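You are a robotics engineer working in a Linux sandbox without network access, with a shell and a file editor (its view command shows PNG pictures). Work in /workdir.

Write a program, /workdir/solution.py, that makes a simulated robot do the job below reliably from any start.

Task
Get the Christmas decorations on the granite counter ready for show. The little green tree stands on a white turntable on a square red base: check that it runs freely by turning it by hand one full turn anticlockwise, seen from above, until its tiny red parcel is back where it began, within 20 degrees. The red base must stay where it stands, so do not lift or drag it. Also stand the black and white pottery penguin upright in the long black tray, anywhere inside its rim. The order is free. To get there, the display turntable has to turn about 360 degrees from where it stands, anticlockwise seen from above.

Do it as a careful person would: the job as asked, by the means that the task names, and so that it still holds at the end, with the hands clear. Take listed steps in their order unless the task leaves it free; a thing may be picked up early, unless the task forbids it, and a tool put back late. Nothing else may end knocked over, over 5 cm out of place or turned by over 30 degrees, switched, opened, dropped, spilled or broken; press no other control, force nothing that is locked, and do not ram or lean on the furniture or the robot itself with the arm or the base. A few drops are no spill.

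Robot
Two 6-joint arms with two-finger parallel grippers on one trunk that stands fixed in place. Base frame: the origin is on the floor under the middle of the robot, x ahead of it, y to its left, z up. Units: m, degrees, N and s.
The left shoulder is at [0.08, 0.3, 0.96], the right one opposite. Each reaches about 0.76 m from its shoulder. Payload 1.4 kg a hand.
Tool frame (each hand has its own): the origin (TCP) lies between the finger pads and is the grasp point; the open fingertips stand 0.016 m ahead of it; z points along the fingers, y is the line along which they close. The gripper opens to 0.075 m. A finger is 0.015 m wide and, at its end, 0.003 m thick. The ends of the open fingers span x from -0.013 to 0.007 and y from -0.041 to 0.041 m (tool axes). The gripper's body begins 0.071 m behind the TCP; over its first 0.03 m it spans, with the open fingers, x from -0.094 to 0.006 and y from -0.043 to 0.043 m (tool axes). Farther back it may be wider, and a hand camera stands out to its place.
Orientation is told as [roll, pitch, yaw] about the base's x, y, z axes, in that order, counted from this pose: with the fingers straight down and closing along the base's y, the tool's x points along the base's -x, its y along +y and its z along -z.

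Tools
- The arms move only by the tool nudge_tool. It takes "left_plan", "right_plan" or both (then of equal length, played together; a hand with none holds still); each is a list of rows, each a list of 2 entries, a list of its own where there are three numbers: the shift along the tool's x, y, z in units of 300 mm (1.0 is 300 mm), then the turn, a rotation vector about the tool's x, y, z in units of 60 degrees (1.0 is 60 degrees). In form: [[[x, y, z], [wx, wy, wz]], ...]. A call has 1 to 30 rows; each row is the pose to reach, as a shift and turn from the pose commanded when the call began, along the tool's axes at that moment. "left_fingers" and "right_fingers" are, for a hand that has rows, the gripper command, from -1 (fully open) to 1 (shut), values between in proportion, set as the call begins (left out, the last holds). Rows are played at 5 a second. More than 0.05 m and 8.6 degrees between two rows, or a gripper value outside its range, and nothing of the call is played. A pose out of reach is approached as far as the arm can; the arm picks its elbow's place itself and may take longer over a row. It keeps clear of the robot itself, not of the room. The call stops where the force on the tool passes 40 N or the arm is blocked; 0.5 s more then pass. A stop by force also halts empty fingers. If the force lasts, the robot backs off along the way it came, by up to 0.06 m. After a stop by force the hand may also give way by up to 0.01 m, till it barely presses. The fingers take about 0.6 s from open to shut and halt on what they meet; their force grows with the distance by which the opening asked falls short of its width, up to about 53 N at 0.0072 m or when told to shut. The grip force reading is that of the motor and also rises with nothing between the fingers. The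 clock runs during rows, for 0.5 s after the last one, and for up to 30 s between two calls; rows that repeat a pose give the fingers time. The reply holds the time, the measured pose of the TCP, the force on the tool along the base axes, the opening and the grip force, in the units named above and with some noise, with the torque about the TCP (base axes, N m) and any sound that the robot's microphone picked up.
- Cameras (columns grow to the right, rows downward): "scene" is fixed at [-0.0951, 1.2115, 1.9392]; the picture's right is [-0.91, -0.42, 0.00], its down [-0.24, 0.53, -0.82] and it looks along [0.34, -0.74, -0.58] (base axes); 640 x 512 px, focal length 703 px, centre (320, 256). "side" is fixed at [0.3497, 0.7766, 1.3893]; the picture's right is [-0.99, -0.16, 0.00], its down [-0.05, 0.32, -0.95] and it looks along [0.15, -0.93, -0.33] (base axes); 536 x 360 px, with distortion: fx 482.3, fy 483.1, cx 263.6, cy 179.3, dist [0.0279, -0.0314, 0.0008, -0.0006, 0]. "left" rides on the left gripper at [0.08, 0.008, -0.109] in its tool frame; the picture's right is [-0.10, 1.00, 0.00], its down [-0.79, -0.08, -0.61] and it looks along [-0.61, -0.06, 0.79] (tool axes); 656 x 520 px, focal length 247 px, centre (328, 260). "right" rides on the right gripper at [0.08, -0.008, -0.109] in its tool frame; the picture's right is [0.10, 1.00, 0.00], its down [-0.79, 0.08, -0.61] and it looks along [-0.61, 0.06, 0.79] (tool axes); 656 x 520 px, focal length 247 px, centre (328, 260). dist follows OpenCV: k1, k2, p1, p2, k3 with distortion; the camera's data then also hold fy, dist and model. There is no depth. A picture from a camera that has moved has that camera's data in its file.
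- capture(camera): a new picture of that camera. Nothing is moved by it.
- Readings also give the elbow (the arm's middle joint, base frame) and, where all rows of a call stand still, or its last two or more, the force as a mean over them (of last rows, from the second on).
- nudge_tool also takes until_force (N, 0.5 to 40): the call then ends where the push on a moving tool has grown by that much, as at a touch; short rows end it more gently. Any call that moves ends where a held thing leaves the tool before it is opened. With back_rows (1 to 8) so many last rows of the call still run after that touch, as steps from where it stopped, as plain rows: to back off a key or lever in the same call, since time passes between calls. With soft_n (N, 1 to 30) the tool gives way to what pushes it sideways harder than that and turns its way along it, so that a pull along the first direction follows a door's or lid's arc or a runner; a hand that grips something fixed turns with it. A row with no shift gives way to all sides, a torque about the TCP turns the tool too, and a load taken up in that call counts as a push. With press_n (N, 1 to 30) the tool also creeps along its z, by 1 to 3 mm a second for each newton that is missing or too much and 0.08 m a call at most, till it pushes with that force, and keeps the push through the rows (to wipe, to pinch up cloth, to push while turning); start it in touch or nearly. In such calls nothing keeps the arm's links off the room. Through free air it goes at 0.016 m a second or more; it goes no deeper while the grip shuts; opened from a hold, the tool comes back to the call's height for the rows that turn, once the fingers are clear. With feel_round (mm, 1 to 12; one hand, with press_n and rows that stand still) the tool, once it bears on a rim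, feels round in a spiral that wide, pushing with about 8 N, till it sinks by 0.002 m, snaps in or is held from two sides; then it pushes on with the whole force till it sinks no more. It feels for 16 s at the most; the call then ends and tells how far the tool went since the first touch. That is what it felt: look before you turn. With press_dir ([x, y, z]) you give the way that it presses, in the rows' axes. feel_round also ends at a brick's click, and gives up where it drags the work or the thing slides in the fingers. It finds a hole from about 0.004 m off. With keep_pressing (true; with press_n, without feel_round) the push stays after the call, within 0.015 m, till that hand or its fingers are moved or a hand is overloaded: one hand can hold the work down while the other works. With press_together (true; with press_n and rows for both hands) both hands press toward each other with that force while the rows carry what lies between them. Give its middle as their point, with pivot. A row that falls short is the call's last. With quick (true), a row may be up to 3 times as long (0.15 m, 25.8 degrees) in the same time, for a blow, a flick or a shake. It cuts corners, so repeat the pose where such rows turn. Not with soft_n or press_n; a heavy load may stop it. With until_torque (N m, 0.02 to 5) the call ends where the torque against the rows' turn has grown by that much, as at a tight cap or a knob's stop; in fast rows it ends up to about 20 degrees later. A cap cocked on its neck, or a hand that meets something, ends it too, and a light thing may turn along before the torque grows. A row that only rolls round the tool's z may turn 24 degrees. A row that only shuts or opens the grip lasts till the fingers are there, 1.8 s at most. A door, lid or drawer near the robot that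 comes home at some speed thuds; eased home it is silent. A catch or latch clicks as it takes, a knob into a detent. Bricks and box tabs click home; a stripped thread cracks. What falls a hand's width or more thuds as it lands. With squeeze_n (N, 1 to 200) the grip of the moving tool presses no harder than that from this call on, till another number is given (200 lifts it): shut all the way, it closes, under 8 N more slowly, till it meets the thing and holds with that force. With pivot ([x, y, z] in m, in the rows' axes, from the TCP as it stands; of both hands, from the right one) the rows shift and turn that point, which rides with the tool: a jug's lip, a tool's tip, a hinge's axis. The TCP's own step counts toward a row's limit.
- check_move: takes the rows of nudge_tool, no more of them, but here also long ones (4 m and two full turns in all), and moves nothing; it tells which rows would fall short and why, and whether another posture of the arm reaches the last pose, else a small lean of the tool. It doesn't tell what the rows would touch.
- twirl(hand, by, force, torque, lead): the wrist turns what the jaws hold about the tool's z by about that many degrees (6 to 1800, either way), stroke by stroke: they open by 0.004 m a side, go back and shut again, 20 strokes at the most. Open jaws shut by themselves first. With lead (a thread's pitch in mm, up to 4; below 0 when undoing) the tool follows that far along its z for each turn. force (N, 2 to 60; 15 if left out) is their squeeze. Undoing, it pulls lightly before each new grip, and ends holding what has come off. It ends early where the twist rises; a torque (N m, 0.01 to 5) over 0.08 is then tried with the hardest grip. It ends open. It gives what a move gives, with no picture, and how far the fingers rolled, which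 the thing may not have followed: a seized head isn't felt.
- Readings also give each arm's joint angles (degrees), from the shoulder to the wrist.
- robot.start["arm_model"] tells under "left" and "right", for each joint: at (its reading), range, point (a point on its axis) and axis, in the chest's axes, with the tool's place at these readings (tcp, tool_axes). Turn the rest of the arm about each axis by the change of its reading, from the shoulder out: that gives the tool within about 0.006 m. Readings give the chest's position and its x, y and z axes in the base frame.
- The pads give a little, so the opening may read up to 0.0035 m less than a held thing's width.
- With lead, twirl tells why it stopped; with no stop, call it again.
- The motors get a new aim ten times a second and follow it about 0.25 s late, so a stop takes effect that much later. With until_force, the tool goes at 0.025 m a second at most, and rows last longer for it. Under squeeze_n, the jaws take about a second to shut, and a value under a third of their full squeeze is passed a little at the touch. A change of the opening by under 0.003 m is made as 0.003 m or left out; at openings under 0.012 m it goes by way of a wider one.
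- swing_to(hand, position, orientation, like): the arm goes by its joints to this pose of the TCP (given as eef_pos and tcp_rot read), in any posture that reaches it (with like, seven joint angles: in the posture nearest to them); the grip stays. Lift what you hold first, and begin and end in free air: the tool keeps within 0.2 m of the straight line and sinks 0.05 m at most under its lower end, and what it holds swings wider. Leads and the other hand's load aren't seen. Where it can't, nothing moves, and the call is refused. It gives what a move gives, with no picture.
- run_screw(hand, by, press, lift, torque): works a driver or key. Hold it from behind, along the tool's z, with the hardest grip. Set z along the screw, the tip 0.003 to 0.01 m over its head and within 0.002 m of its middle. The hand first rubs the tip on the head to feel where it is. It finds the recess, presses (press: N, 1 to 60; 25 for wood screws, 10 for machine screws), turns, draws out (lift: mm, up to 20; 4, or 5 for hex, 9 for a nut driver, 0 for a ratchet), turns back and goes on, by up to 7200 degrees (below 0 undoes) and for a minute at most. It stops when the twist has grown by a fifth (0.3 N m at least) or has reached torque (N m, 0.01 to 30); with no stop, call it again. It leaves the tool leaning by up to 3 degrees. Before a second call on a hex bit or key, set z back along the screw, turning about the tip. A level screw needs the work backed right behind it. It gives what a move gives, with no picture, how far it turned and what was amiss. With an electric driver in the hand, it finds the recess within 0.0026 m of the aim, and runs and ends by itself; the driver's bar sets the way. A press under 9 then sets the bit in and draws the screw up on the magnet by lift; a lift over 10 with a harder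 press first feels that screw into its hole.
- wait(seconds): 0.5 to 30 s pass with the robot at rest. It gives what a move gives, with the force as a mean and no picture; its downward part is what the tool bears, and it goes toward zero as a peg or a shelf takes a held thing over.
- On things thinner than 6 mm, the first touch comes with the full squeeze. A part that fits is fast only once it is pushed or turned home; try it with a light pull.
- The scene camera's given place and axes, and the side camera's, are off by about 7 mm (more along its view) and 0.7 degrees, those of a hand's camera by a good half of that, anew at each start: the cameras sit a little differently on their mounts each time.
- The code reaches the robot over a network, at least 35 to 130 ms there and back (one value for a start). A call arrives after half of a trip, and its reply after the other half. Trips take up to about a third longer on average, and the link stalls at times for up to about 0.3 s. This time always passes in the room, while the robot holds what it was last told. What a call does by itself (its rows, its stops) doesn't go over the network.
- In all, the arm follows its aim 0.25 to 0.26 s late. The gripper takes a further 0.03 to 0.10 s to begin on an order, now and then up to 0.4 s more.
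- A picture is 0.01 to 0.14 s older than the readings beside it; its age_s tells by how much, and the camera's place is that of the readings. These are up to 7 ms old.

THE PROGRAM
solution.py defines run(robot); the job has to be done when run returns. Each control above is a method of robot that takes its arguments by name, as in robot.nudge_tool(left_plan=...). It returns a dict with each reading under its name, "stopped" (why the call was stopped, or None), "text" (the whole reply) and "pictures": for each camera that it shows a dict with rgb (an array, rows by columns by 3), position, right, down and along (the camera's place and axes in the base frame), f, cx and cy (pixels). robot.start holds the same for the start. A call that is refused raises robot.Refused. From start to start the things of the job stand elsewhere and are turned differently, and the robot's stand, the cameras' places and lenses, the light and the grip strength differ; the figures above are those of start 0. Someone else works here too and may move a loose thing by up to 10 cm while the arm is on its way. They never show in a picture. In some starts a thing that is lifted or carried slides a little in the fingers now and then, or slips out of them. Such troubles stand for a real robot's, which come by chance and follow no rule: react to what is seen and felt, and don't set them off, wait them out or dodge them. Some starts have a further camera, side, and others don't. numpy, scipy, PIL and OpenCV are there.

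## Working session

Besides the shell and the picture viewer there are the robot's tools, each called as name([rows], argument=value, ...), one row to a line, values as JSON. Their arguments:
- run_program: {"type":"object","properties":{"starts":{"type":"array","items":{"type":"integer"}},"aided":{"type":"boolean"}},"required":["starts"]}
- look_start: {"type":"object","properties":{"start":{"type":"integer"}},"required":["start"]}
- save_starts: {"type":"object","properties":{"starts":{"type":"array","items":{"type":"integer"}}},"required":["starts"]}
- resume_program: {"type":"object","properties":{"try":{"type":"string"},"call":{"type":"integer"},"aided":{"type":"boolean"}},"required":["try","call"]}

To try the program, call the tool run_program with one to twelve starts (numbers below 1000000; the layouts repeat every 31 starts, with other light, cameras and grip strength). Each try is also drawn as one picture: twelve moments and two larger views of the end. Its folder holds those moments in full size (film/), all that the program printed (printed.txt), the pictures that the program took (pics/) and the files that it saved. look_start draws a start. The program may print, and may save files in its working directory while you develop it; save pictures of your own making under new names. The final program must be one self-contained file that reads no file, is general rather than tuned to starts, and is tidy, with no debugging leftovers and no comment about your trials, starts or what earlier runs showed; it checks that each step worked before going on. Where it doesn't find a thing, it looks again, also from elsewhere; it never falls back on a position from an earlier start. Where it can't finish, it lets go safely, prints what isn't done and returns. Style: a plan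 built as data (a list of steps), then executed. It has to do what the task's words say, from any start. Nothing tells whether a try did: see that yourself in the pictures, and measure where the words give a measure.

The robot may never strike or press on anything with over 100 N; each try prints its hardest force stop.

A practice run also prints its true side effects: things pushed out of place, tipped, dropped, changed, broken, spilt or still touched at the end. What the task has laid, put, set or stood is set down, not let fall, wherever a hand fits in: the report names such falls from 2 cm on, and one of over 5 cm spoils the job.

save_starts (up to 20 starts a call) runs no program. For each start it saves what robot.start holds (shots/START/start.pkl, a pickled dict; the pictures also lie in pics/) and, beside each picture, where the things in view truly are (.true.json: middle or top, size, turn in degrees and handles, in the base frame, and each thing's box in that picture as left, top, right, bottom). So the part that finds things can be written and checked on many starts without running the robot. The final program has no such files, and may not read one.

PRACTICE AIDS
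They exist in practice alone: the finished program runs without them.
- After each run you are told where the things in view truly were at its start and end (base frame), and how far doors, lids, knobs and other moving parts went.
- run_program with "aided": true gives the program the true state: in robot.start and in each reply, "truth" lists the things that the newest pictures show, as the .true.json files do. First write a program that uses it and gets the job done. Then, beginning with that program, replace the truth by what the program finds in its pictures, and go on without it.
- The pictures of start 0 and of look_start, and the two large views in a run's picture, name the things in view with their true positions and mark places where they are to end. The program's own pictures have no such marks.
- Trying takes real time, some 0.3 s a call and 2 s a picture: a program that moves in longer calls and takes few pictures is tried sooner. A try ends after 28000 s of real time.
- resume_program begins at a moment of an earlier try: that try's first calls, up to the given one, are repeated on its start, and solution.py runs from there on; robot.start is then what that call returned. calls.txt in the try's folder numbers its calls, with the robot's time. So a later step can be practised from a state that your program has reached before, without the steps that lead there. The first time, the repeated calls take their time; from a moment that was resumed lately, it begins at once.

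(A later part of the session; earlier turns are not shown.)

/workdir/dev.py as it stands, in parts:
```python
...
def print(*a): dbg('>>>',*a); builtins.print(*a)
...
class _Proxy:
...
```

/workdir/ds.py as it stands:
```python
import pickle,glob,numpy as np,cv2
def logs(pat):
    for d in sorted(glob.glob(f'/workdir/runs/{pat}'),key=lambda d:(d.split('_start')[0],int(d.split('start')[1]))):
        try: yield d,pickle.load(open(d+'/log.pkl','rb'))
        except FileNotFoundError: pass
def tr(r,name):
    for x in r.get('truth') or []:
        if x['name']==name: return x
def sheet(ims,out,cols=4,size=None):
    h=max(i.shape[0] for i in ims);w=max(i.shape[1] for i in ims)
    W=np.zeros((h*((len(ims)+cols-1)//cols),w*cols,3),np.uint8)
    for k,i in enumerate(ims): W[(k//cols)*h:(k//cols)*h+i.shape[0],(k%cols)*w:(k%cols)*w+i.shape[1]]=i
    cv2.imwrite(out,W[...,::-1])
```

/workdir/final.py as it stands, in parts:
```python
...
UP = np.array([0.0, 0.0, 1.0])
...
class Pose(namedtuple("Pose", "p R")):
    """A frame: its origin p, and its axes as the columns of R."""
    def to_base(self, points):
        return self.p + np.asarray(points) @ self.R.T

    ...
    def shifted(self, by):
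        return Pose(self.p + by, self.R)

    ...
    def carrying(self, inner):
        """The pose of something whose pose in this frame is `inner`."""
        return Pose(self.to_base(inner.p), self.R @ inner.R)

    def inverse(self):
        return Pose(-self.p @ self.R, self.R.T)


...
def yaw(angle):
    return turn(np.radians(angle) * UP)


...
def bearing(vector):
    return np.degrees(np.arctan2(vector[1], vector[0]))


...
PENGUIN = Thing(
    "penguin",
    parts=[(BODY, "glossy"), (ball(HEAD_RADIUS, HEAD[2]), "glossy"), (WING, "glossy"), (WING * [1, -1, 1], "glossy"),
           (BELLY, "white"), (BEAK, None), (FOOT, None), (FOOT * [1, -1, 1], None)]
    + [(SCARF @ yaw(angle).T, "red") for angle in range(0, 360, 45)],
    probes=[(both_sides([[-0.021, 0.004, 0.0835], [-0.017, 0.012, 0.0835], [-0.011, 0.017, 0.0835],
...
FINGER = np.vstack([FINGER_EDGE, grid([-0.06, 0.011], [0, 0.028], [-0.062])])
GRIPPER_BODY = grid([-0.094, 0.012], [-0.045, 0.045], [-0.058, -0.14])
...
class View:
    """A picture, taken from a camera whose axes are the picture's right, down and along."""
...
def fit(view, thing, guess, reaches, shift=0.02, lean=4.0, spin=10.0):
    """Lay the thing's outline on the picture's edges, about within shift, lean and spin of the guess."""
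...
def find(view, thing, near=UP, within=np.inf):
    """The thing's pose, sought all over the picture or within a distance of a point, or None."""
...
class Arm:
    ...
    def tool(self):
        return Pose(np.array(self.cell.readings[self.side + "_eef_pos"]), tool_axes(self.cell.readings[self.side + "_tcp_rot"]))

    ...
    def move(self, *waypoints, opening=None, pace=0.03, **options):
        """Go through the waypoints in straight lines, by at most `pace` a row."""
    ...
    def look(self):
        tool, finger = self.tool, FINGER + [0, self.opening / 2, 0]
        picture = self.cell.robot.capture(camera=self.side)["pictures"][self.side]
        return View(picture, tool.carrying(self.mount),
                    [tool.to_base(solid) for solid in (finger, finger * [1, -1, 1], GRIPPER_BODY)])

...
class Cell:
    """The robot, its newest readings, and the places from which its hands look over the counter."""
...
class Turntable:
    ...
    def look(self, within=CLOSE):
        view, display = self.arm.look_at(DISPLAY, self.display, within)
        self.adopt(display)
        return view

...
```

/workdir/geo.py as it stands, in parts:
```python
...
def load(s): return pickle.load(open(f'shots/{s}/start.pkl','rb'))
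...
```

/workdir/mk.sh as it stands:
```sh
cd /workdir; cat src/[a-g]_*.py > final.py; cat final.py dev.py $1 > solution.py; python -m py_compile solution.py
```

```bash
cd /workdir && cat src/f_penguin.py src/g_plan.py; cat dev.py x3.py lg.sh
```

```text
# ---------------------------------------------------------------- moving the penguin

# short: by how much the pads stop short of the head's middle; sides: how far from it each open finger is
Grasp = namedtuple("Grasp", "arm azimuth dip short sides")


def gap(thing, pose, middles, radii):
    """The least gap between some balls and the thing's blocks."""
    points, (low, high) = pose.to_local(middles)[..., None, :], np.transpose(thing.blocks, (1, 0, 2))
    outside = np.maximum(low - points, points - high)
    return ((np.linalg.norm(np.maximum(outside, 0), axis=-1) + np.minimum(outside.max(-1), 0)).min(-1) - radii).min()


class Penguin:
    """Takes the penguin by its head, carries it low over the rim and sets it down in the tray."""

    WIDE = FULL_OPENING / 2             # clears the beak whichever way it points
    SIDES = [(WIDE, WIDE), (WIDE, 0.029), (0.029, WIDE), (WIDE, 0.024), (0.024, WIDE), (0.026, 0.026)]
    SQUEEZE = 30
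    SHUT = 2 * HEAD_RADIUS - 0.004      # fingers that shut no farther can't flick a slipping head away
    CARRY_HEIGHT = TRAY_RIM + 0.012
    SAG = np.array([0, 0.9, 0.9, 2.4, 0, 0])    # by how much each joint gives under the penguin's weight

    # Dips and shortfalls for an ever farther penguin. The last two can't hold it, but are worth a closer look.
    STRETCHES = [(22, 0), (19, 0), (16, 0), (13, 0), (10, 0), (8, 0.002), (6, 0.004), (4, 0.006), (3, 0.008),
                 (3, 0.011), (3, FINGERTIP), (3, 0.022), (3, 0.035)]

    def __init__(self, cell):
        self.cell = cell
        self.arm = self.grasp = None
        self.penguin = self.tray = self.counter = None
        self.neighbours, self.failed = {}, []
        self.origin = self.goal = self.in_hand = self.level_hand = None
        self.close_by = False

    # ---- choosing the grasp

    def fingers_round(self, grasp):
        """The tool's pose with the head between the open fingers; a level hand takes it a little higher."""
        R = self.counter.R @ pointing(grasp.azimuth, grasp.dip)
        head = PAD + [np.interp(grasp.dip, [10, 16], [0.003, 0]), np.subtract(*grasp.sides) / 2, grasp.short]
        return Pose(self.penguin.to_base(HEAD) - R @ head, R)

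    def way_back(self, grasp, distance):
        """The shift back up the slope by which the hand comes in; a level hand's camera hangs low and needs a steep one."""
        climb = np.radians(np.interp(grasp.dip, [4, 16], [50, 27]))
        return distance * self.counter.R @ (np.sin(climb) * UP - np.cos(climb) * heading(grasp.azimuth))

    def place(self, grasp):
        """Where the way back from the grasp crosses the tray's middle line, but well clear of its ends."""
        start, way = self.tray.to_local(self.penguin.p), self.way_back(grasp, 1) @ self.tray.R
        return self.tray.to_base([np.clip(start[0] - start[1] * way[0] / way[1], -0.11, 0.11), 0, TRAY_FLOOR])

    def gaps(self, grasp):
        """By each obstacle: the room that the hand has on its way in and out, and the room that the penguin has."""
        obstacles = [(TRAY, self.tray)] + [(thing, self.counter.carrying(pose)) for thing, pose in self.neighbours.values()]
        finger = FINGER_BALLS + [0, sum(grasp.sides) / 2, 0, 0]
        balls = np.vstack([finger, finger * [1, -1, 1, 1], BODY_BALLS])
        across = self.place(grasp) - self.penguin.p
        way_out = [share * across + self.CARRY_HEIGHT * UP for share in np.linspace(0.2, 1, 5)] + [across]
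        way_in = [self.way_back(grasp, distance) for distance in np.linspace(0, 0.12, 9)]
        hand = self.fingers_round(grasp).to_base(balls[:, :3]) + np.array(way_in + way_out)[:, None]
        load = self.penguin.p + 0.04 * UP + np.array(way_out)
        return [(gap(*obstacle, hand, balls[:, 3]), gap(*obstacle, load, 0.032)) for obstacle in obstacles]

    def grasp_from(self, arm, azimuth, sides=SIDES[0]):
        """The steepest grasp from that azimuth that the arm reaches, or None."""
        reachable = None
        for dip, short in reversed(self.STRETCHES):
            grasp = Grasp(arm, azimuth, dip, short, sides)
            pose = self.fingers_round(grasp)
            if not arm.reaches(pose.shifted(max(0.008 - short, 0) * heading(arm.azimuth_to(pose.p)))):
                break
            reachable = grasp
        return reachable

    def drawback(self, grasp):
        """Grows as a grasp gets tight for room, narrow, stretched, slanted, close to the beak or like one that failed."""
        pose = self.fingers_round(grasp)
        room = sum(2000 * max(0.01 - hand, 0) + 100 * max(0.03 - hand, 0) + 700 * max(-load, 0) for hand, load in self.gaps(grasp))
        narrow = 30000 * np.sum(np.subtract(self.WIDE, grasp.sides) ** 2)
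        stretch = 1000 * grasp.short * (1 + 100 * grasp.short) - 0.2 * grasp.dip + 20 * np.linalg.norm(pose.p - grasp.arm.pivots[0])
        slant = 0.05 * abs(grasp.azimuth) + 0.05 * abs(grasp.azimuth - grasp.arm.azimuth_to(pose.p))
        _, aside, ahead = (self.penguin.R @ (BEAK_TIP - HEAD)) @ pose.R
        beak = 200 * max(abs(aside) - HEAD_RADIUS, 0) + 400 * max(abs(aside) + 0.003 - grasp.sides[int(aside > 0)], 0)
        failed = sum(3 + max(15 - abs(grasp.azimuth - other.azimuth), 0) for other in self.failed if other.arm is grasp.arm)
        return room + narrow + stretch + slant + beak * (ahead + grasp.short < FINGERTIP) + failed

    def choose_grasp(self, arms):
        ways = [self.grasp_from(arm, azimuth) for arm in arms for azimuth in range(-42, 43, 6)]
        grasps = [way._replace(sides=sides) for way in ways if way for sides in self.SIDES]
        if not grasps:
            raise Trouble("the penguin is out of reach")
        self.grasp = min(grasps, key=self.drawback)
        self.arm = self.grasp.arm

    def take_in(self, view, penguin, tray):
        """Note where everything stands; a neighbour that this picture doesn't show keeps its place by the tray."""
        self.tray, self.counter = tray, Pose(tray.p, tray.R @ yaw(-bearing(tray.R[:, 0])))
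        self.penguin = standing_on(view, penguin, self.counter, 0)
        for thing, pose in ((DISPLAY, find(view, DISPLAY)), (POST, post_near(view, self.counter, self.penguin.p))):
            if pose is not None:
                self.neighbours[thing.name] = thing, self.counter.inverse().carrying(pose)

    # ---- steps

    def survey(self):
        """Look over the counter, then again from closer with the hand that will take the penguin."""
        arms = [self.cell.right, self.cell.left]
        view, poses = self.cell.seek([PENGUIN, TRAY], arms)
        self.take_in(view, *poses)
        self.choose_grasp(arms)
        middle = (self.tray.p + self.place(self.grasp)) / 2
        azimuth = 0.6 * self.arm.azimuth_to(middle)
        lookout = self.arm.within_reach(Pose(middle - 0.16 * heading(azimuth) + 0.22 * UP, pointing(azimuth, 45)), 0.1)
        view, poses = self.cell.seek([PENGUIN, TRAY], [self.arm], first=[lookout])
        self.take_in(view, *poses)
        self.choose_grasp([self.arm])

    def approach(self):
        """Come up to the head in stages, keeping the goal in step with where the readings put the penguin."""
        arm, place, surveyed = self.arm, self.place(self.grasp), self.penguin.p
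        self.close_by = True
        for distance, least_dip, within in ((0.125, 20, 0.045), (0.06, 0, CLOSE)):
            grasp = self.grasp._replace(dip=max(self.grasp.dip, least_dip))
            arm.steer(self.fingers_round(grasp).shifted(self.way_back(grasp, distance)), opening=sum(grasp.sides), pace=0.02)
            _, self.penguin = arm.look_at(PENGUIN, self.penguin, within)
        if np.linalg.norm((self.penguin.p - surveyed)[:2]) > 0.035:
            raise Trouble("the penguin is no longer where it stood")
        self.goal = place + (self.penguin.p - surveyed) * [0.7, 0.7, 1]

    def reach_head(self):
        """Put the fingers round the head. Small steps stick and jump, so a miss is mended by coming in anew."""
        arm = self.arm
        self.failed.append(self.grasp)
        grasp = self.grasp_from(arm, self.grasp.azimuth, self.grasp.sides)
        if grasp is None or grasp.short > FINGERTIP:
            raise Trouble(f"the penguin is out of the {arm.side} arm's reach")
        self.grasp, aim = grasp, self.fingers_round(grasp)
        wanted = aim.to_local(self.penguin.to_base(HEAD))
        for tolerance in (0.005, 0.006, 0.007, 0.008):
            arm.steer(aim.shifted(self.way_back(grasp, 0.045)), aim, pace=0.008)
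            if arm.within_reach(aim).to_local(arm.tool.p)[2] < -0.014:
                raise Trouble("something holds the hand back")
            _, self.penguin = arm.look_at(PENGUIN, self.penguin, 0.015)
            head = arm.tool.to_local(self.penguin.to_base(HEAD))
            if np.all(np.abs(head - wanted) < tolerance) and head[2] < max(FINGERTIP - 0.003, wanted[2] + 0.003):
                self.origin = self.penguin.to_base(HEAD) - self.counter.R @ HEAD
                self.failed.pop()
                return
            aim = aim.shifted(arm.tool.R @ (head - wanted))
        raise Trouble("can't get the fingers round the penguin's head")

    def grip(self):
        arm = self.arm
        self.in_hand, self.level_hand = arm.tool.inverse().carrying(self.penguin), arm.tool.R
        arm.set_fingers(self.SHUT, squeeze_n=self.SQUEEZE)
        self.look_at_load()

    def lift(self):
        self.bring_foot(self.origin + self.CARRY_HEIGHT * UP, [0.04, 0.04, 0.006], pace=0.01)

    def carry(self):
        self.bring_foot(np.r_[self.goal[:2], self.origin[2] + self.CARRY_HEIGHT], [0.012, 0.015, 0.015], pace=0.015)

    def set_down(self):
        """Lower the penguin till the hand sinks no more, and let the tray take its whole weight."""
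        self.arm.steer(self.hand_for(self.goal), sag=self.SAG, pace=0.006)
        self.lower()
        self.look_at_load()
        if self.penguin.p[2] - self.goal[2] > 0.011:
            raise Trouble("the penguin doesn't come to rest where it should")

    def let_go(self):
        arm = self.arm
        if self.in_hand is not None:
            arm.set_fingers(max(sum(self.grasp.sides), arm.opening + 0.012))
            self.in_hand = None
        arm.steer(arm.tool.shifted(self.way_back(self.grasp, 0.09)), pace=0.015)
        self.close_by = False

    def check_tray(self):
        view, (penguin, tray) = self.cell.seek([PENGUIN, TRAY], [self.arm])
        place = tray.to_local(standing_on(view, penguin, tray, TRAY_FLOOR).p)
        if np.any(np.abs(place[:2]) > TRAY_INSIDE - 0.02):
            raise Trouble("the penguin is not inside the rim")
        print(f"The penguin stands in the tray, {1000 * abs(place[1]):.0f} mm from its middle line.")

    def withdraw(self):
        """Put a penguin that is still held back where it stood, and take the hands away."""
        if self.holding():
            self.goal = self.origin
            if not attempt([self.carry, self.set_down]) and self.holding():
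                attempt([self.lower])
        if self.close_by:
            self.let_go()
        self.cell.park_all()

    # ---- the penguin in the hand

    def holding(self):
        return self.in_hand is not None and self.arm.opening > self.SHUT + 0.002

    def look_at_load(self):
        """Find how the penguin hangs in the fingers; if the picture doesn't tell, it hangs as before."""
        if not self.holding():
            raise Trouble("the penguin is not in the fingers")
        tool = self.arm.tool
        expected = tool.carrying(self.in_hand)
        self.penguin = follow(self.arm.look(), PENGUIN, expected, shift=(0.003, 0.003, 0.006), lean=2) or expected
        self.in_hand = tool.inverse().carrying(self.penguin)

    def hand_for(self, foot):
        """The tool's pose that puts the penguin's foot there, with the hand turned as when it took hold."""
        return self.arm.within_reach(Pose(foot - self.level_hand @ self.in_hand.p, self.level_hand))

    def bring_foot(self, foot, tolerance, pace):
        """Move the penguin till its foot is seen there."""
        miss = np.zeros(3)
        for _ in range(3):
            goal = self.hand_for(foot)
            self.arm.steer(goal.shifted(-miss), sag=self.SAG, pace=pace)
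            miss += self.arm.tool.p - goal.p
            self.look_at_load()
            if np.all(np.abs(self.penguin.p - foot) < tolerance):
                return
        raise Trouble("can't bring the penguin to where it has to go")

    def lower(self):
        arm, stalls = self.arm, 0
        for _ in range(20):
            height = arm.tool.p[2]
            arm.move(arm.aim.shifted(-0.005 * UP))
            stalls = stalls + 1 if height - arm.tool.p[2] < 0.0015 else 0
            if stalls == 2:
                break
        arm.move(arm.within_reach(arm.tool))


# ---------------------------------------------------------------- the plan

Job = namedtuple("Job", "goal steps back_off tries")


def make_plan(cell):
    turntable, penguin = Turntable(cell), Penguin(cell)
    return [
        Job("turn the turntable one full turn anticlockwise",
            steps=[turntable.find_display, turntable.reach_tree, turntable.turn_round, turntable.check_base],
            back_off=turntable.withdraw, tries=4),
        Job("stand the penguin in the tray",
            steps=[penguin.survey, penguin.approach, penguin.reach_head, penguin.grip, penguin.lift,
                   penguin.carry, penguin.set_down, penguin.let_go, penguin.check_tray],
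            back_off=penguin.withdraw, tries=6),
    ]


def attempt(steps):
    for step in steps:
        try:
            step()
        except Trouble as trouble:
            print(f"{step.__name__.replace('_', ' ').capitalize()}: {trouble}.")
            return False
    return True


def run(robot):
    undone = make_plan(Cell(robot))
    hands_clear = True
    for job in list(undone):
        for _ in range(job.tries):
            if hands_clear and job in undone:
                if attempt(job.steps):
                    undone.remove(job)
                hands_clear = attempt([job.back_off]) or attempt([job.back_off])
    for job in undone:
        print(f"Not done: {job.goal}.")


# ---- development logging (not part of the final program)
import pickle, builtins, traceback
np.set_printoptions(precision=4,suppress=True,linewidth=200)
_f=open('out.txt','w'); _LOG=[]; _TRUTH={}
def dbg(*a): builtins.print(*a,file=_f,flush=True)
def print(*a): dbg('>>>',*a); builtins.print(*a)
def _step():
    return '/'.join(f.name for f in traceback.extract_stack() if f.name in dir(Turntable)+dir(Penguin)+dir(Cell) and not f.name.startswith('_'))
class _Proxy:
    def __init__(s,r): s._r=r; s.start=r.start; s.Refused=r.Refused; s.n=0
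    def __getattr__(s,k):
        def call(**kw):
            r=getattr(s._r,k)(**kw); s.n+=1; s.last=r
            for t in r.get('truth') or []: _TRUTH[t['name']]=t
            return r
        return call
_play=Arm.play
def _logplay(self,poses,options):
    try: _play(self,poses,options)
    finally:
        r=self.cell.readings; h=self.side; T=self.tool; A=poses[-1]
        dbg(f"#{self.cell.robot.n} t={r['t']} {_step()} {h[0]} at {T.p} dip {np.degrees(np.arcsin(-T.R[2,2])):.0f} az {bearing(T.R[:,2]):.0f} lag {((T.p-A.p)*1000).round(1)} {np.degrees(turn_between(A.R,T.R)).round(1)} F {r[h+'_wrist_force']} w {r[h+'_width']} g {r[h+'_grasp_force']} el {r[h+'_joint angles'][3]}",r['stopped'] or '',*[l for l in r['text'].split('\n') if 'sound' in l or 'heard' in l])
Arm.play=_logplay
_look=Arm.look
def _loglook(self):
    v=_look(self); v.arm=self
    _LOG.append((_step(),self.side,dict(self.cell.readings,**self.cell.robot.last),self.cell.robot.n)); return v
Arm.look=_loglook
def _logged(fn,name):
    def g(view,thing,*a,**k):
        p=fn(view,thing,*a,**k); T=_TRUTH.get({'tree display':'turning tree display','penguin':'pottery penguin','tray':'long black tray'}.get(thing.name),{})
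        s=f"    {name} {thing.name}: "
        if p is None: s+='NONE'
        else:
            s+=f"{p.p} tilt {np.degrees(np.arccos(p.R[2,2])):.0f} q {fit(view,thing,p,(2,)).quality:.2f} l {likeness_at(view,thing,p):.2f}"
            if thing is PENGUIN: s+=f" yaw {wrap(bearing(p.R[:,0])+90):.0f} head in tool {((view.arm.tool.to_local(p.to_base(HEAD)))*1000).round(1)}"
            if thing is DISPLAY: s+=f" tier in tool {((view.arm.tool.to_local(p.to_base([0,0,.1276])))*1000).round(1)}"
        dbg(s,'| true',T.get('centre'),T.get('yaw'),T.get('tilt')); return p
    return g
find=_logged(find,'find'); follow=_logged(follow,'follow')
_measure=Turntable.measure
def _logmeasure(self,*a):
    _measure(self,*a); dbg(f"    TURNED {self.turned:.1f} true",_TRUTH.get('display turntable',{}).get('now'),'base',_TRUTH.get('turning tree display',{}).get('centre'),_TRUTH.get('turning tree display',{}).get('tilt'))
Turntable.measure=_logmeasure
_move=Arm.move
_run=run
def run(robot):
    pickle.dump(robot.start,open('start.pkl','wb'))
    try: _run(_Proxy(robot))
    finally: pickle.dump(_LOG,open('log.pkl','wb'))
_choose=Penguin.choose_grasp
def _logchoose(self,arms):
    _choose(self,arms); g=self.grasp; P=self.neighbours.get(POST.name)
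    dbg(f"    GRASP {self.arm.side} az {g.azimuth:.0f} dip {g.dip} short {g.short} gaps {(1000*np.array(self.gaps(g))).round().T.ravel()} sides {g.sides} penguin {self.penguin.p} yaw {bearing(self.penguin.R[:,0])+90:.0f} place {self.place(g)} post",P and (self.counter.carrying(P[1]).p-self.penguin.p).round(3))
Penguin.choose_grasp=_logchoose


_plan=make_plan
def make_plan(cell): return [_plan(cell)[1]._replace(tries=3)]
cut -c1-${2:-235} runs/$1/out.txt | grep -v "bring \|park\|find tray\|post:\|tree display"
```

```bash
cd /workdir && ls runs runs/015_start26 runs/015_start26/pics runs/013_start26 && sh lg.sh 013_start26 260
```

```text
runs:
003_start0
004_start1
004_start11
004_start13
004_start14
004_start16
004_start20
004_start26
004_start3
004_start30
004_start5
004_start7
004_start8
005_start1
006_start1
006_start11
006_start16
006_start26
007_start1
008_start1
008_start11
008_start16
008_start26
008_start5
008_start7
009_start1
009_start10
009_start2
009_start25
009_start26
009_start7
010_start13
011_start1
011_start16
011_start2
011_start7
012_start10
012_start13
012_start16
012_start17
012_start21
012_start22
012_start24
012_start25
012_start26
012_start30
012_start5
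012_start7
013_start10
013_start21
013_start26
013_start30
013_start5
013_start7
014_start0
015_start26

runs/013_start26:
calls.txt
film
film.png
log.pkl
out.txt
pics
printed.txt
solution.py
start.pkl

runs/015_start26:
calls.txt
film
film.png
my_left.png
my_right.png
my_scene.png
my_side.png
pics
printed.txt
solution.py

runs/015_start26/pics:
051_scene.json
051_scene.png
052_side.json
052_side.png
053_left.json
053_left.png
054_right.json
054_right.png
    find penguin: [ 0.8099 -0.003   0.951 ] tilt 2 q 0.85 l 0.65 yaw -157 head in tool [-265.    77.   379.5] | true [0.738, -0.011, 0.994] -157.0 0
    GRASP right az 12 dip 3 short 0.011 gaps [ -9. 234.   1.   8. 255.  -3.] sides (0.024, 0.0375) penguin [ 0.7665 -0.0197  0.9607] yaw 208 place [ 0.6072 -0.0536  0.9622] post [-0.005 -0.056  0.001]
    find penguin: [ 0.7609 -0.0156  0.9617] tilt 0 q 0.93 l 0.82 yaw -152 head in tool [-138.3  -29.1  308.5] | true [0.738, -0.011, 0.994] -157.0 0
    GRASP right az 18 dip 3 short 0.0144 gaps [-10. 242.  -1.   8. 260.  -5.] sides (0.024, 0.0375) penguin [ 0.7582 -0.0181  0.9621] yaw 206 place [ 0.5946 -0.0709  0.9725] post [-0.005 -0.055  0.003]
#6 t=26.1 approach r at [ 0.6384 -0.0444  1.1154] dip 23 az 17 lag [-3.1 -1.4  2.1] [ 0.1  0.3 -0.4] F [-7.8, -2.6, -2.8] w 0.0618 g 0.0 el 39.7 
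    find penguin: [ 0.7456 -0.0134  0.9564] tilt 2 q 0.77 l 0.66 yaw -155 head in tool [ 11.    0.3 121.9] | true [0.738, -0.011, 0.994] -157.0 0
#8 t=32.7 approach r at [ 0.6881 -0.0208  1.1084] dip 5 az 18 lag [-2.8 -0.5 16.8] [ 0.8 -1.1 -0.2] F [0.5, 0.0, 2.5] w 0.0618 g 0.1 el 55.7 
    follow penguin: NONE | true [0.738, -0.011, 0.994] -157.0 0
    find penguin: [ 0.7349 -0.0083  0.9544] tilt 2 q 0.86 l 0.42 yaw -148 head in tool [49.5 -1.3 49.5] | true [0.738, -0.011, 0.994] -157.0 0
#10 t=40.9 reach_head r at [ 0.701  -0.0161  1.0907] dip 11 az 15 lag [-26.  -10.1  41.8] [-1.2  2.4 -2.9] F [-22.8, -5.4, 9.4] w 0.0618 g 0.1 el 34.7 
>>> Reach head: something holds the hand back.
#11 t=43.7 withdraw/let_go r at [ 0.642  -0.0332  1.1523] dip 12 az 15 lag [ 3.4 -0.1 -6.1] [-0.3  0.2 -0. ] F [0.7, 0.4, -1.1] w 0.0618 g 0.1 el 50.5 
    find penguin: [ 0.7646 -0.0201  0.9598] tilt 2 q 0.98 l 0.75 yaw -150 head in tool [-229.8   72.3  348.4] | true [0.738, -0.011, 0.994] -157.0 0
    GRASP right az 6 dip 3 short 0.0144 gaps [ -4. 230.   2.   8. 253.  -0.] sides (0.024, 0.0375) penguin [ 0.7652 -0.0208  0.9605] yaw 210 place [ 0.6079 -0.0373  0.9613] post [-0.004 -0.056  0.002]
    find penguin: [ 0.7615 -0.0157  0.9617] tilt 1 q 0.96 l 0.89 yaw -155 head in tool [-138.4  -34.1  311.6] | true [0.738, -0.011, 0.994] -157.0 0
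    GRASP right az 12 dip 8 short 0.002 gaps [  5. 247.  -1.   8. 263.   8.] sides (0.024, 0.0375) penguin [ 0.7258 -0.0258  0.9734] yaw 206 place [ 0.5804 -0.0565  0.9805] post [ 0.012 -0.048  0.001]
#18 t=71.5 approach r at [ 0.6132 -0.0398  1.1197] dip 22 az 11 lag [-3.5  1.7  1.4] [0.4 0.4 0.1] F [-6.6, -3.5, -4.3] w 0.0616 g 0.1 el 51.8 
    find penguin: [ 0.7449 -0.0147  0.9573] tilt 1 q 0.85 l 0.65 yaw -156 head in tool [  7.6  -0.4 145.2] | true [0.738, -0.011, 0.994] -157.0 0
#20 t=77.3 approach r at [ 0.6967 -0.0161  1.102 ] dip 8 az 12 lag [-2.3  0.9  4. ] [ 0.4 -0.1 -0. ] F [-13.2, -7.0, -4.0] w 0.0616 g 0.1 el 41.6 
    follow penguin: NONE | true [0.738, -0.011, 0.994] -157.0 0
    find penguin: [ 0.7374 -0.0075  0.9543] tilt 2 q 0.92 l 0.45 yaw -156 head in tool [41.2 -1.1 44. ] | true [0.738, -0.011, 0.994] -157.0 0
#22 t=84.1 reach_head r at [ 0.7035 -0.0139  1.0931] dip 9 az 8 lag [-25.6  -9.1  44.4] [-1.8  1.6 -4.2] F [-24.9, -5.8, 9.2] w 0.0616 g 0.7 el 29.3 
>>> Reach head: something holds the hand back.
#23 t=87.1 withdraw/let_go r at [ 0.643  -0.0262  1.1566] dip 10 az 7 lag [ 3.9  0.5 -3.4] [-0.3  0.1  0.1] F [6.3, 3.0, 2.8] w 0.0616 g 0.0 el 47.2 
    find penguin: [ 0.7975 -0.0069  0.9533] tilt 2 q 0.95 l 0.76 yaw -149 head in tool [-254.7   76.4  370.9] | true [0.738, -0.011, 0.994] -157.0 0
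    GRASP left az -24 dip 3 short 0.022 gaps [ -3. 143.   9.   8. 181.  15.] sides (0.0375, 0.029) penguin [ 0.7662 -0.0206  0.9604] yaw 210 place [0.6114 0.0484 0.9586] post [-0.004 -0.056  0.001]
    find penguin: [ 0.7421 -0.0021  0.8866] tilt 4 q 0.92 l 0.79 yaw -156 head in tool [-87.6   3.9 348.2] | true [0.738, -0.011, 0.994] -157.0 0
    GRASP left az -12 dip 13 short 0 gaps [ 14. 236.   0.   8. 244.  10.] sides (0.024, 0.0375) penguin [0.7211 0.0021 0.9003] yaw 200 place [0.5803 0.0318 0.9065] post [-0.008 -0.052 -0.002]
#32 t=117.3 approach l at [0.6102 0.0278 1.0702] dip 19 az -11 lag [-2.  -1.5  8.1] [-0.7 -0.4 -0.6] F [1.0, -2.2, 3.1] w 0.0616 g 0.0 el 70.6 
    find penguin: [ 0.747 -0.002  0.916] tilt 4 q 0.85 l 0.60 yaw -157 head in tool [  1.8  -7.2 155. ] | true [0.738, -0.011, 0.994] -157.0 0
#34 t=122.2 approach l at [0.702  0.0074 1.0531] dip 14 az -12 lag [-1.9 -1.5 10.9] [-0.8 -0.8  0.1] F [4.6, -2.8, 3.4] w 0.0616 g 0.0 el 36.6 
    follow penguin: [ 0.748  -0.0031  0.9225] tilt 4 q 0.90 l 0.71 yaw -157 head in tool [16.9 -6.5 57.1] | true [0.738, -0.011, 0.994] -157.0 0
#36 t=125.9 reach_head l at [ 0.7453 -0.0016  1.0171] dip 6 az -12 lag [-1.8 -1.9  0.1] [0.  0.2 0.2] F [7.4, -4.0, 1.1] w 0.0616 g 0.1 el 23.9 
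    follow penguin: NONE | true [0.738, -0.011, 0.994] -157.0 0
    find penguin: [ 0.7444 -0.0017  0.8994] tilt 6 q 0.78 l 0.65 yaw -158 head in tool [16.3 -8.3  8.7] | true [0.738, -0.011, 0.994] -157.0 0
>>> Reach head: the penguin is no longer where it stood.
#38 t=131.9 withdraw/let_go l at [0.6867 0.0073 1.073 ] dip 7 az -12 lag [  0.3  -0.  -19.8] [ 1.   1.6 -0.4] F [-8.3, 5.4, -4.2] w 0.0616 g 0.1 el 56.1 
>>> Not done: stand the penguin in the tray.
```

View /workdir/runs/015_start26/my_side.png

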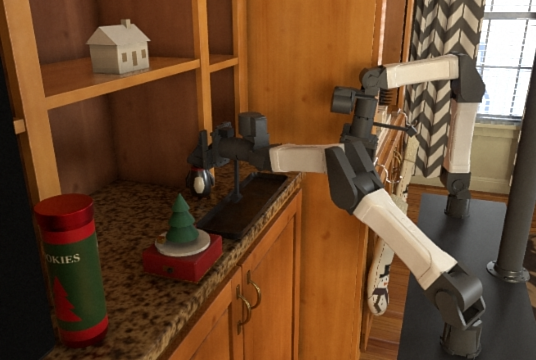

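View /workdir/runs/015_start26/my_left.png

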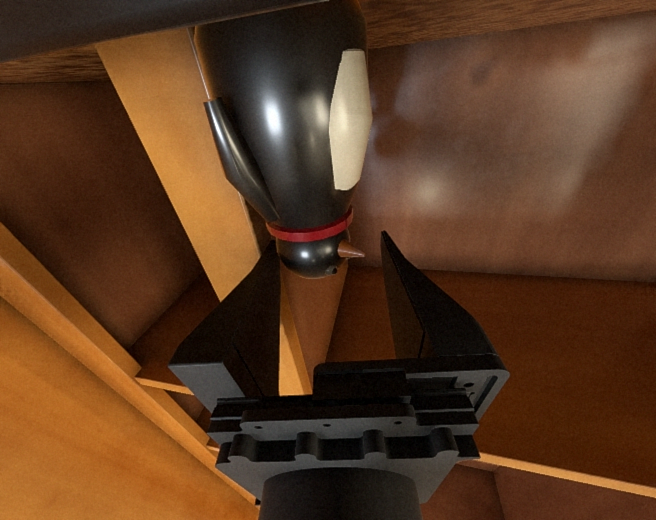

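View /workdir/runs/015_start26/film.png

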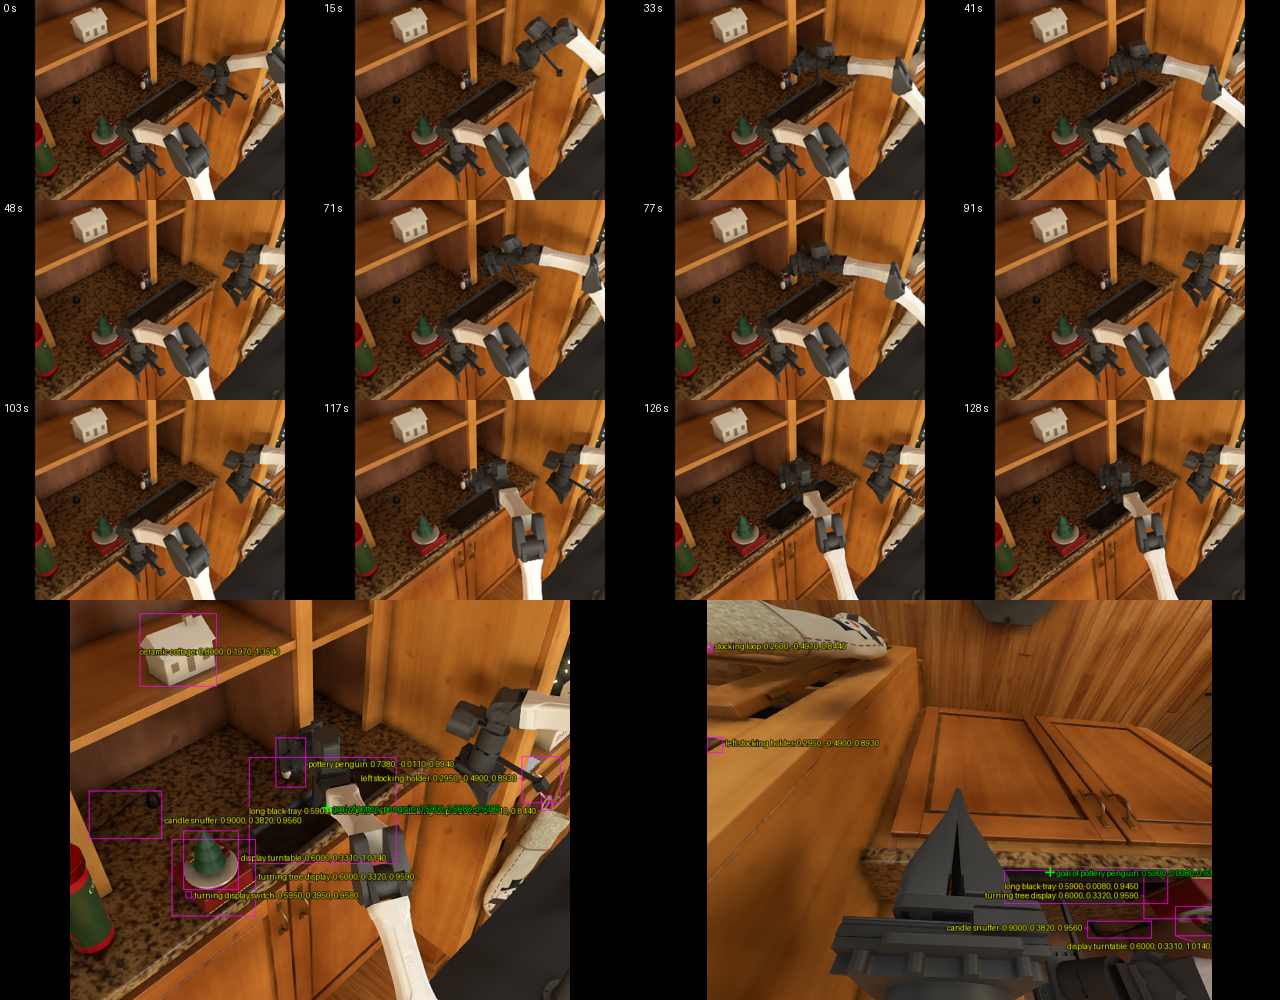

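```bash
cd /workdir && cat runs/015_start26/printed.txt; cat runs/015_start26/solution.py; cat runs/013_start26/calls.txt | cut -c1-200 | tail -12
```

```text
t: 127.9
left_eef_pos: [0.7462, -0.0019, 1.027]
left_tcp_rot: [28.0, -85.3, -39.9]
left_wrist_force: [8.4, -4.7, 3.8]
left_mean force: [8.28, -4.84, 3.42]
left_torque: [0.15, 0.77, 0.04]
left_width: 0.0616
left_grasp_force: 0.1
left_joint angles: [27.2, 70.7, 0.0, 23.6, 0.0, 105.3, -1.1]
left_elbow: [0.3, 0.177, 1.047]
right_eef_pos: [0.3092, -0.2105, 1.0031]
right_tcp_rot: [-0.2, -10.6, 0.3]
right_wrist_force: [0.8, 0.9, 0.8]
right_mean force: [0.11, 0.63, 0.85]
right_torque: [-0.02, 0.0, 0.03]
right_width: 0.0
right_grasp_force: 42.4
right_joint angles: [19.0, -1.5, 0.0, 99.9, 71.6, 93.6, 18.4]
right_elbow: [0.0719, -0.2962, 1.2239]
chest position: [-0.0002, -0.0, 0.96]
chest axes: [[1.0, 0.0, 0.0001], [0.0, 1.0, 0.0], [-0.0001, 0.0, 1.0]]
import cv2, numpy as np
def run(robot):
    for cam in ("scene","side","left","right"):
        try:
            p=robot.capture(camera=cam)["pictures"][cam]
            cv2.imwrite(f"my_{cam}.png",np.asarray(p["rgb"])[...,2::-1])
        except Exception as e: print(cam,e)
    r=robot.wait(seconds=1); print(r["text"])
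28 102.8 s nudge_tool
29 104.6 s nudge_tool
30 108.0 s nudge_tool
31 108.1 s capture
32 117.3 s nudge_tool
33 117.4 s capture
34 122.2 s nudge_tool
35 122.2 s capture
36 125.9 s nudge_tool
37 126.0 s capture
38 131.9 s nudge_tool
39 136.5 s nudge_tool
```

```bash
cd /workdir && python -c "
import cv2
im=cv2.imread('runs/015_start26/my_side.png'); c=im[100:260,170:330]; cv2.imwrite('pics/z.png',cv2.resize(c,None,fx=6,fy=6,interpolation=cv2.INTER_CUBIC))
import pickle
s=pickle.load(open('runs/013_start26/start.pkl','rb')); print(s['arm_model']['left']['range'])
"
cat > solution.py <<'E'
def run(robot):
    r=robot.start
    print(r['t'],r['left_eef_pos'],r['left_joint angles'],r['left_wrist_force'])
    for k in range(4):
        r=robot.wait(seconds=0.5); print(r['t'],r['left_eef_pos'],r['left_joint angles'],r['left_wrist_force'])
E
```

```text
[[-148.0, 173.0], [-88.0, 118.0], [0.0, 0.0], [2.0, 175.0], [-88.0, 88.0], [2.0, 178.0], [-118.0, 118.0]]
```

View /workdir/pics/z.png

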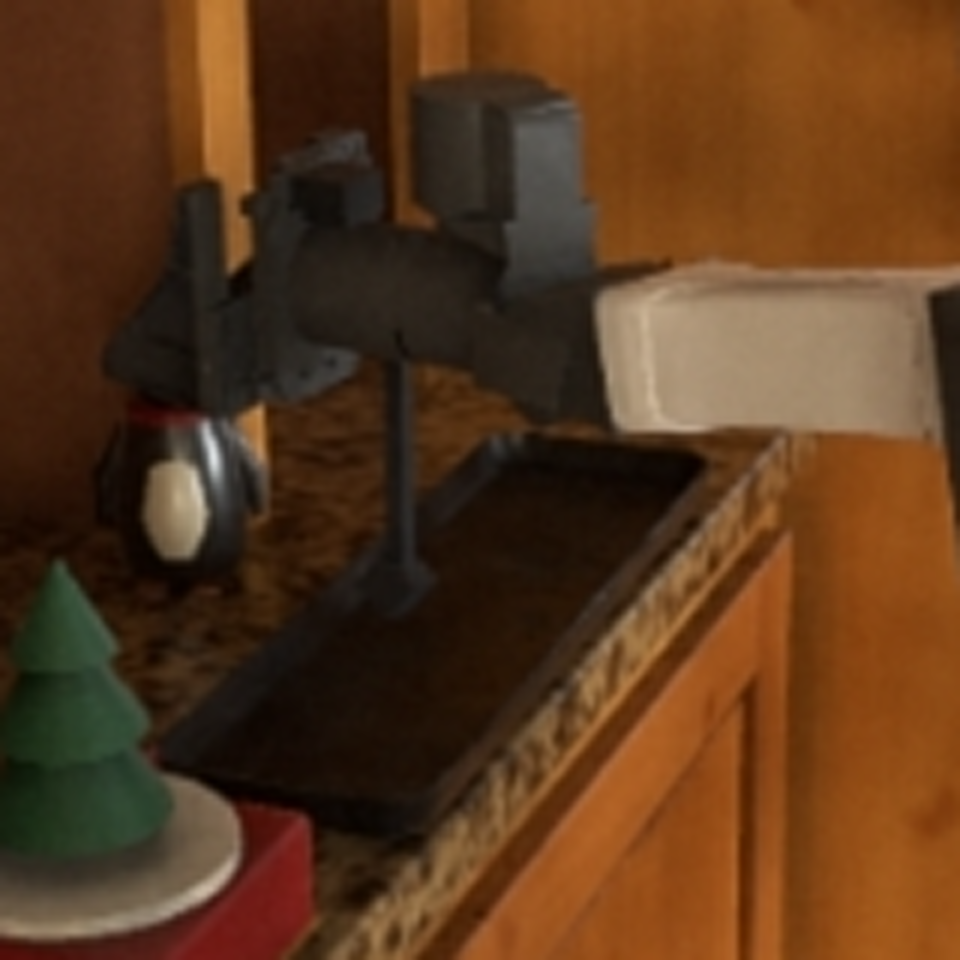

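resume_program(try="013_start26", call=36, aided=true)

```text
start 26: the program ran to its end; ended at 130 s after 4 calls; force stops 0; side effects: black tray is still touched; picture: runs/016_start26/film.png
truly, at the start (base frame, m): display turntable middle [0.6, 0.331, 1.014], turned to 0.0 degrees (shut 0.0, open 360.0); pottery penguin middle [0.738, -0.011, 0.994], turned -157.0 degrees; black tray top [0.59, 0.008, 0.938], turned -89.0 degrees; turning tree display middle [0.6, 0.332, 0.959], turned -90.0 degrees; turning display switch middle [0.595, 0.395, 0.958], slid to 0.0 (shut 0.0, open 0.01); left stocking holder middle [0.295, -0.49, 0.893], turned -90.0 degrees; stocking loop middle [0.26, -0.491, 0.844], turned -91.0 degrees; long black tray middle [0.59, 0.008, 0.945], turned -89.0 degrees; tall cookie tin middle [0.65, 0.577, 1.048], turned -90.0 degrees; left christmas stocking middle [0.262, -0.488, 0.558], its own corners [[0.299, -0.392, 0.457], [0.246, -0.53, 0.342], [0.217, -0.602, 0.735], [0.262, -0.488, 0.821]], 20% lying open; near cupboard left door middle [0.543, 0.448, 0.509], turned to 0.0 degrees (shut 0.0, open 88.0); near cupboard right door middle [0.543, -0.07, 0.509], turned to 0.0 degrees (shut 0.0, open 88.0)
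truly, at the end (base frame, m): display turntable middle [0.6, 0.331, 1.014], turned to 0.0 degrees (shut 0.0, open 360.0); pottery penguin middle [0.738, -0.011, 0.994], turned -157.0 degrees; black tray top [0.59, 0.008, 0.938], turned -89.0 degrees; long black tray middle [0.59, 0.008, 0.945], turned -89.0 degrees; left stocking holder middle [0.295, -0.49, 0.893], turned -90.0 degrees; stocking loop middle [0.26, -0.491, 0.844], turned -91.0 degrees; turning tree display middle [0.6, 0.332, 0.959], turned -90.0 degrees; ceramic cottage middle [0.8, 0.197, 1.354], turned -90.0 degrees; candle snuffer middle [0.9, 0.382, 0.956], turned -90.0 degrees; turning display switch middle [0.595, 0.395, 0.958], slid to 0.0 (shut 0.0, open 0.01)
truly, parts that move: display turntable turns from 0 (shut) to 360 (open) degrees: 0 at the start, 0 to 0 on the way, 0 at the end; turning display switch slides from 0 (shut) to 10 (open) mm: 0 at the start, 0 to 0 on the way, 0 at the end; near cupboard left door turns from 0 (shut) to 88 (open) degrees: 0 at the start, 0 to 0 on the way, 0 at the end; near cupboard right door turns from 0 (shut) to 88 (open) degrees: 0 at the start, 0 to 0 on the way, 0 at the end
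125.9 [0.7454, -0.0015, 1.0169] [27.2, 71.1, 0.0, 23.9, 0.9, 105.3, -1.1] [7.2, -3.9, 0.6]
127.0 [0.7462, -0.0019, 1.027] [27.2, 70.7, 0.0, 23.6, 0.0, 105.3, -1.1] [8.2, -5.1, 2.7]
128.0 [0.7462, -0.0019, 1.0271] [27.2, 70.7, 0.0, 23.6, 0.0, 105.3, -1.1] [8.6, -4.8, 2.9]
129.1 [0.7462, -0.0019, 1.0271] [27.2, 70.7, 0.0, 23.6, 0.0, 105.3, -1.1] [7.8, -3.8, 4.2]
130.1 [0.7462, -0.0019, 1.0271] [27.2, 70.7, 0.0, 23.7, -0.1, 105.3, -1.1] [8.2, -3.8, 3.6]
```

```bash
cd /workdir && sh mk.sh x3.py && cat off.py && cat > c1.py <<'E'
import pickle, numpy as np, json, cv2
exec(open('final.py').read())
np.set_printoptions(precision=4,suppress=True,linewidth=200)
class R: pass
r=R(); r.start=pickle.load(open('runs/013_start26/start.pkl','rb'))
cell=Cell(r)
L=pickle.load(open('runs/013_start26/log.pkl','rb'))
for step,side,rd,n in L[-3:]:
    arm=getattr(cell,side); cell.readings=rd
    pic=rd['pictures'][side]; tool=arm.tool; finger=FINGER+[0,arm.opening/2,0]
    v=View(pic,tool.carrying(arm.mount),[tool.to_base(s) for s in (finger,finger*[1,-1,1],GRIPPER_BODY)])
    p=find(v,PENGUIN)
    for lean in (4,20):
        s=fit(v,PENGUIN,p,(4,3,2,2,2),lean=lean); q=s.pose
        true=Pose(np.array([0.738,-0.011,0.934]),yaw(-157+90-180))
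        T=true.carrying(q.inverse().carrying(tool))
        print(n,step,'age',pic.get('age_s'),'q',round(s.quality,2),'read',tool.p,'true tcp',T.p,'dip',np.degrees(np.arcsin(-T.R[2,2])).round(1),'az',bearing(T.R[:,2]).round(1),'lens',T.to_base(arm.mount.p))
E
python c1.py
```

```text
import sys,time
from ds import *
exec(''.join(open(f'/workdir/src/{n}.py').read() for n in('a_geometry','b_things','c_vision')))
np.set_printoptions(precision=4,suppress=True,linewidth=170)
def toolpose(r,h): return Pose(np.array(r[h+'_eef_pos']),tool_axes(r[h+'_tcp_rot']))
def cals(st): return {h:calibrate(st['pictures'][h],toolpose(st,h),st[h+'_width']) for h in('left','right')}
def mkview(r,h,cal):
    T=toolpose(r,h); w=r[h+'_width']; f=FINGER+[0,w/2,0]
    v=View(r['pictures'][h],Pose(T.to_base(cal.p),T.R@cal.R),[T.to_base(s) for s in(f,f*[1,-1,1],GRIPPER_BODY)]); v.tool=T; return v
def draw(v,items,size=400,pad=25,full=False):
    U=[v.project(p.to_base(s)) for th,p in items if p is not None for _,s,_ in outline(v,th,p)]
    U=np.vstack(U) if U else np.array([[0,0],[656,520.]])
    c=(U.min(0)+U.max(0))/2; h=(U.max(0)-U.min(0)).max()/2+pad
    if full: c=np.array([328,260]);h=328
    k=size/2/h
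    im=cv2.warpAffine(v.rgb,np.array([[k,0,size/2-k*c[0]],[0,k,size/2-k*c[1]]]),(size,size),flags=cv2.INTER_LINEAR)
    im=(255*(np.clip(im,0,255)/255)**.7).astype(np.uint8)
    for u in U: cv2.circle(im,tuple(np.round((u-c)*k+size/2).astype(int)),1 if k>1.5 else 0,(0,255,255),-1)
    return np.ascontiguousarray(im[::-1,::-1])
NAMES={'tree display':'turning tree display','penguin':'pottery penguin','tray':'long black tray'}
33 approach age 0.045 q 0.85 read [0.6102 0.0278 1.0702] true tcp [0.5949 0.0287 1.08  ] dip 16.3 az -12.7 lens [0.4727 0.0641 1.0316]
33 approach age 0.045 q 0.85 read [0.6102 0.0278 1.0702] true tcp [0.5946 0.0287 1.0797] dip 16.2 az -12.7 lens [0.4725 0.064  1.0311]
35 approach age 0.027 q 0.9 read [0.702  0.0074 1.0531] true tcp [0.6879 0.007  1.0622] dip 10.9 az -12.6 lens [0.5706 0.0414 1.0022]
35 approach age 0.027 q 0.9 read [0.702  0.0074 1.0531] true tcp [0.6879 0.007  1.0622] dip 10.9 az -12.6 lens [0.5706 0.0414 1.0022]
37 reach_head age 0.032 q 0.77 read [ 0.7453 -0.0016  1.0171] true tcp [ 0.7314 -0.0007  1.0511] dip 1.0 az -11.3 lens [0.625  0.0269 0.9708]
37 reach_head age 0.032 q 0.77 read [ 0.7453 -0.0016  1.0171] true tcp [ 0.7314 -0.0007  1.0511] dip 1.0 az -11.3 lens [0.625  0.0269 0.9708]
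```

```bash
cd /workdir && cat > x6.py <<'E'

def run(robot):
    st=pickle.load(open('/workdir/runs/013_start26/start.pkl','rb'))
    class R: pass
    r=R(); r.start=st; cell=Cell(r); cell.robot=_Proxy(robot); cell.readings=robot.start
    arm=cell.left; arm.aim=arm.tool
    true=Pose(np.array([0.738,-0.011,0.934]),yaw(-157+90-180))
    def rep():
        v=arm.look(); p=find(v,PENGUIN); tool=arm.tool
        T=true.carrying(p.inverse().carrying(tool))
        print(cell.readings['t'],'read',tool.p,np.degrees(np.arcsin(-tool.R[2,2])).round(1),'true',T.p,'dip',np.degrees(np.arcsin(-T.R[2,2])).round(1),'lens',T.to_base(arm.mount.p),'F',cell.readings['left_wrist_force'],cell.readings['left_torque'],arm.joints)
    cell.readings=cell.robot.wait(seconds=1); rep()
    for k in range(8):
        arm.move(*[arm.aim.shifted(0.006*UP)]*3); rep()
    for k in range(10):
        arm.move(*[arm.aim.shifted(-0.006*UP)]*3); rep()
E
sh mk.sh x6.py
```

```text
(no output)
```

resume_program(try="013_start26", call=36, aided=true)

```text
start 26: the program crashed; ended at 133 s after 4 calls; force stops 0; side effects: black tray is still touched; picture: runs/017_start26/film.png
truly, at the start (base frame, m): display turntable middle [0.6, 0.331, 1.014], turned to 0.0 degrees (shut 0.0, open 360.0); pottery penguin middle [0.738, -0.011, 0.994], turned -157.0 degrees; black tray top [0.59, 0.008, 0.938], turned -89.0 degrees; turning tree display middle [0.6, 0.332, 0.959], turned -90.0 degrees; turning display switch middle [0.595, 0.395, 0.958], slid to 0.0 (shut 0.0, open 0.01); left stocking holder middle [0.295, -0.49, 0.893], turned -90.0 degrees; stocking loop middle [0.26, -0.491, 0.844], turned -91.0 degrees; long black tray middle [0.59, 0.008, 0.945], turned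 -89.0 degrees; tall cookie tin middle [0.65, 0.577, 1.048], turned -90.0 degrees; left christmas stocking middle [0.262, -0.488, 0.558], its own corners [[0.299, -0.392, 0.457], [0.246, -0.53, 0.342], [0.217, -0.602, 0.735], [0.262, -0.488, 0.821]], 20% lying open; near cupboard left door middle [0.543, 0.448, 0.509], turned to 0.0 degrees (shut 0.0, open 88.0); near cupboard right door middle [0.543, -0.07, 0.509], turned to 0.0 degrees (shut 0.0, open 88.0)
truly, at the end (base frame, m): display turntable middle [0.6, 0.331, 1.014], turned to 0.0 degrees (shut 0.0, open 360.0); pottery penguin middle [0.738, -0.011, 0.994], turned -157.0 degrees; black tray top [0.59, 0.008, 0.938], turned -89.0 degrees; long black tray middle [0.59, 0.008, 0.945], turned -89.0 degrees; left stocking holder middle [0.295, -0.49, 0.893], turned -90.0 degrees; stocking loop middle [0.26, -0.491, 0.844], turned -91.0 degrees; turning tree display middle [0.6, 0.332, 0.959], turned -90.0 degrees; ceramic cottage middle [0.8, 0.197, 1.354], turned -90.0 degrees; candle snuffer middle [0.9, 0.382, 0.956], turned -90.0 degrees; turning display switch middle [0.595, 0.395, 0.958], slid to 0.0 (shut 0.0, open 0.01)
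truly, parts that move: display turntable turns from 0 (shut) to 360 (open) degrees: 0 at the start, 0 to 0 on the way, 0 at the end; turning display switch slides from 0 (shut) to 10 (open) mm: 0 at the start, 0 to 0 on the way, 0 at the end; near cupboard left door turns from 0 (shut) to 88 (open) degrees: 0 at the start, 0 to 0 on the way, 0 at the end; near cupboard right door turns from 0 (shut) to 88 (open) degrees: 0 at the start, 0 to 0 on the way, 0 at the end
127.8 read [ 0.7462 -0.0019  1.0271] 4.1 true [ 0.7258 -0.0001  1.0361] dip 0.5 lens [0.6207 0.0296 0.955 ] F [8.1, -5.1, 2.7] [0.2, 0.75, 0.03] [ 27.2  70.7  23.6   0.  105.3  -1.1]
132.8 read [ 0.7463 -0.0019  1.0276] 4.1 true [0.7246 0.0005 1.0361] dip 0.4 lens [0.6196 0.0305 0.9549] F [3.8, -2.1, 0.8] [0.02, 0.16, 0.1] [ 27.2  70.7  23.5   0.  105.3  -1.1]
Traceback (most recent call last):
  File "solution.py", line 1106, in run
    arm.move(*[arm.aim.shifted(0.006*UP)]*3); rep()
    ~~~~~~~~^^^^^^^^^^^^^^^^^^^^^^^^^^^^^^^^
  File "solution.py", line 558, in move
    self.postures(path[1:])
    ~~~~~~~~~~~~~^^^^^^^^^^
  File "solution.py", line 536, in postures
    raise Trouble(f"the {self.side} arm can't reach where it has to go")
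<run_path>.Trouble: the left arm can't reach where it has to go
```

```bash
cd /workdir && python - <<'E'
import pickle,cv2,numpy as np
L=pickle.load(open('runs/013_start26/log.pkl','rb'))
a=np.asarray(L[-1][2]['pictures']['left']['rgb'])[...,2::-1]
b=cv2.imread('runs/015_start26/my_left.png')
cv2.imwrite('pics/z.png',np.hstack([a,b]))
print(L[-1][2]['text'])
E
```

```text
taken
```

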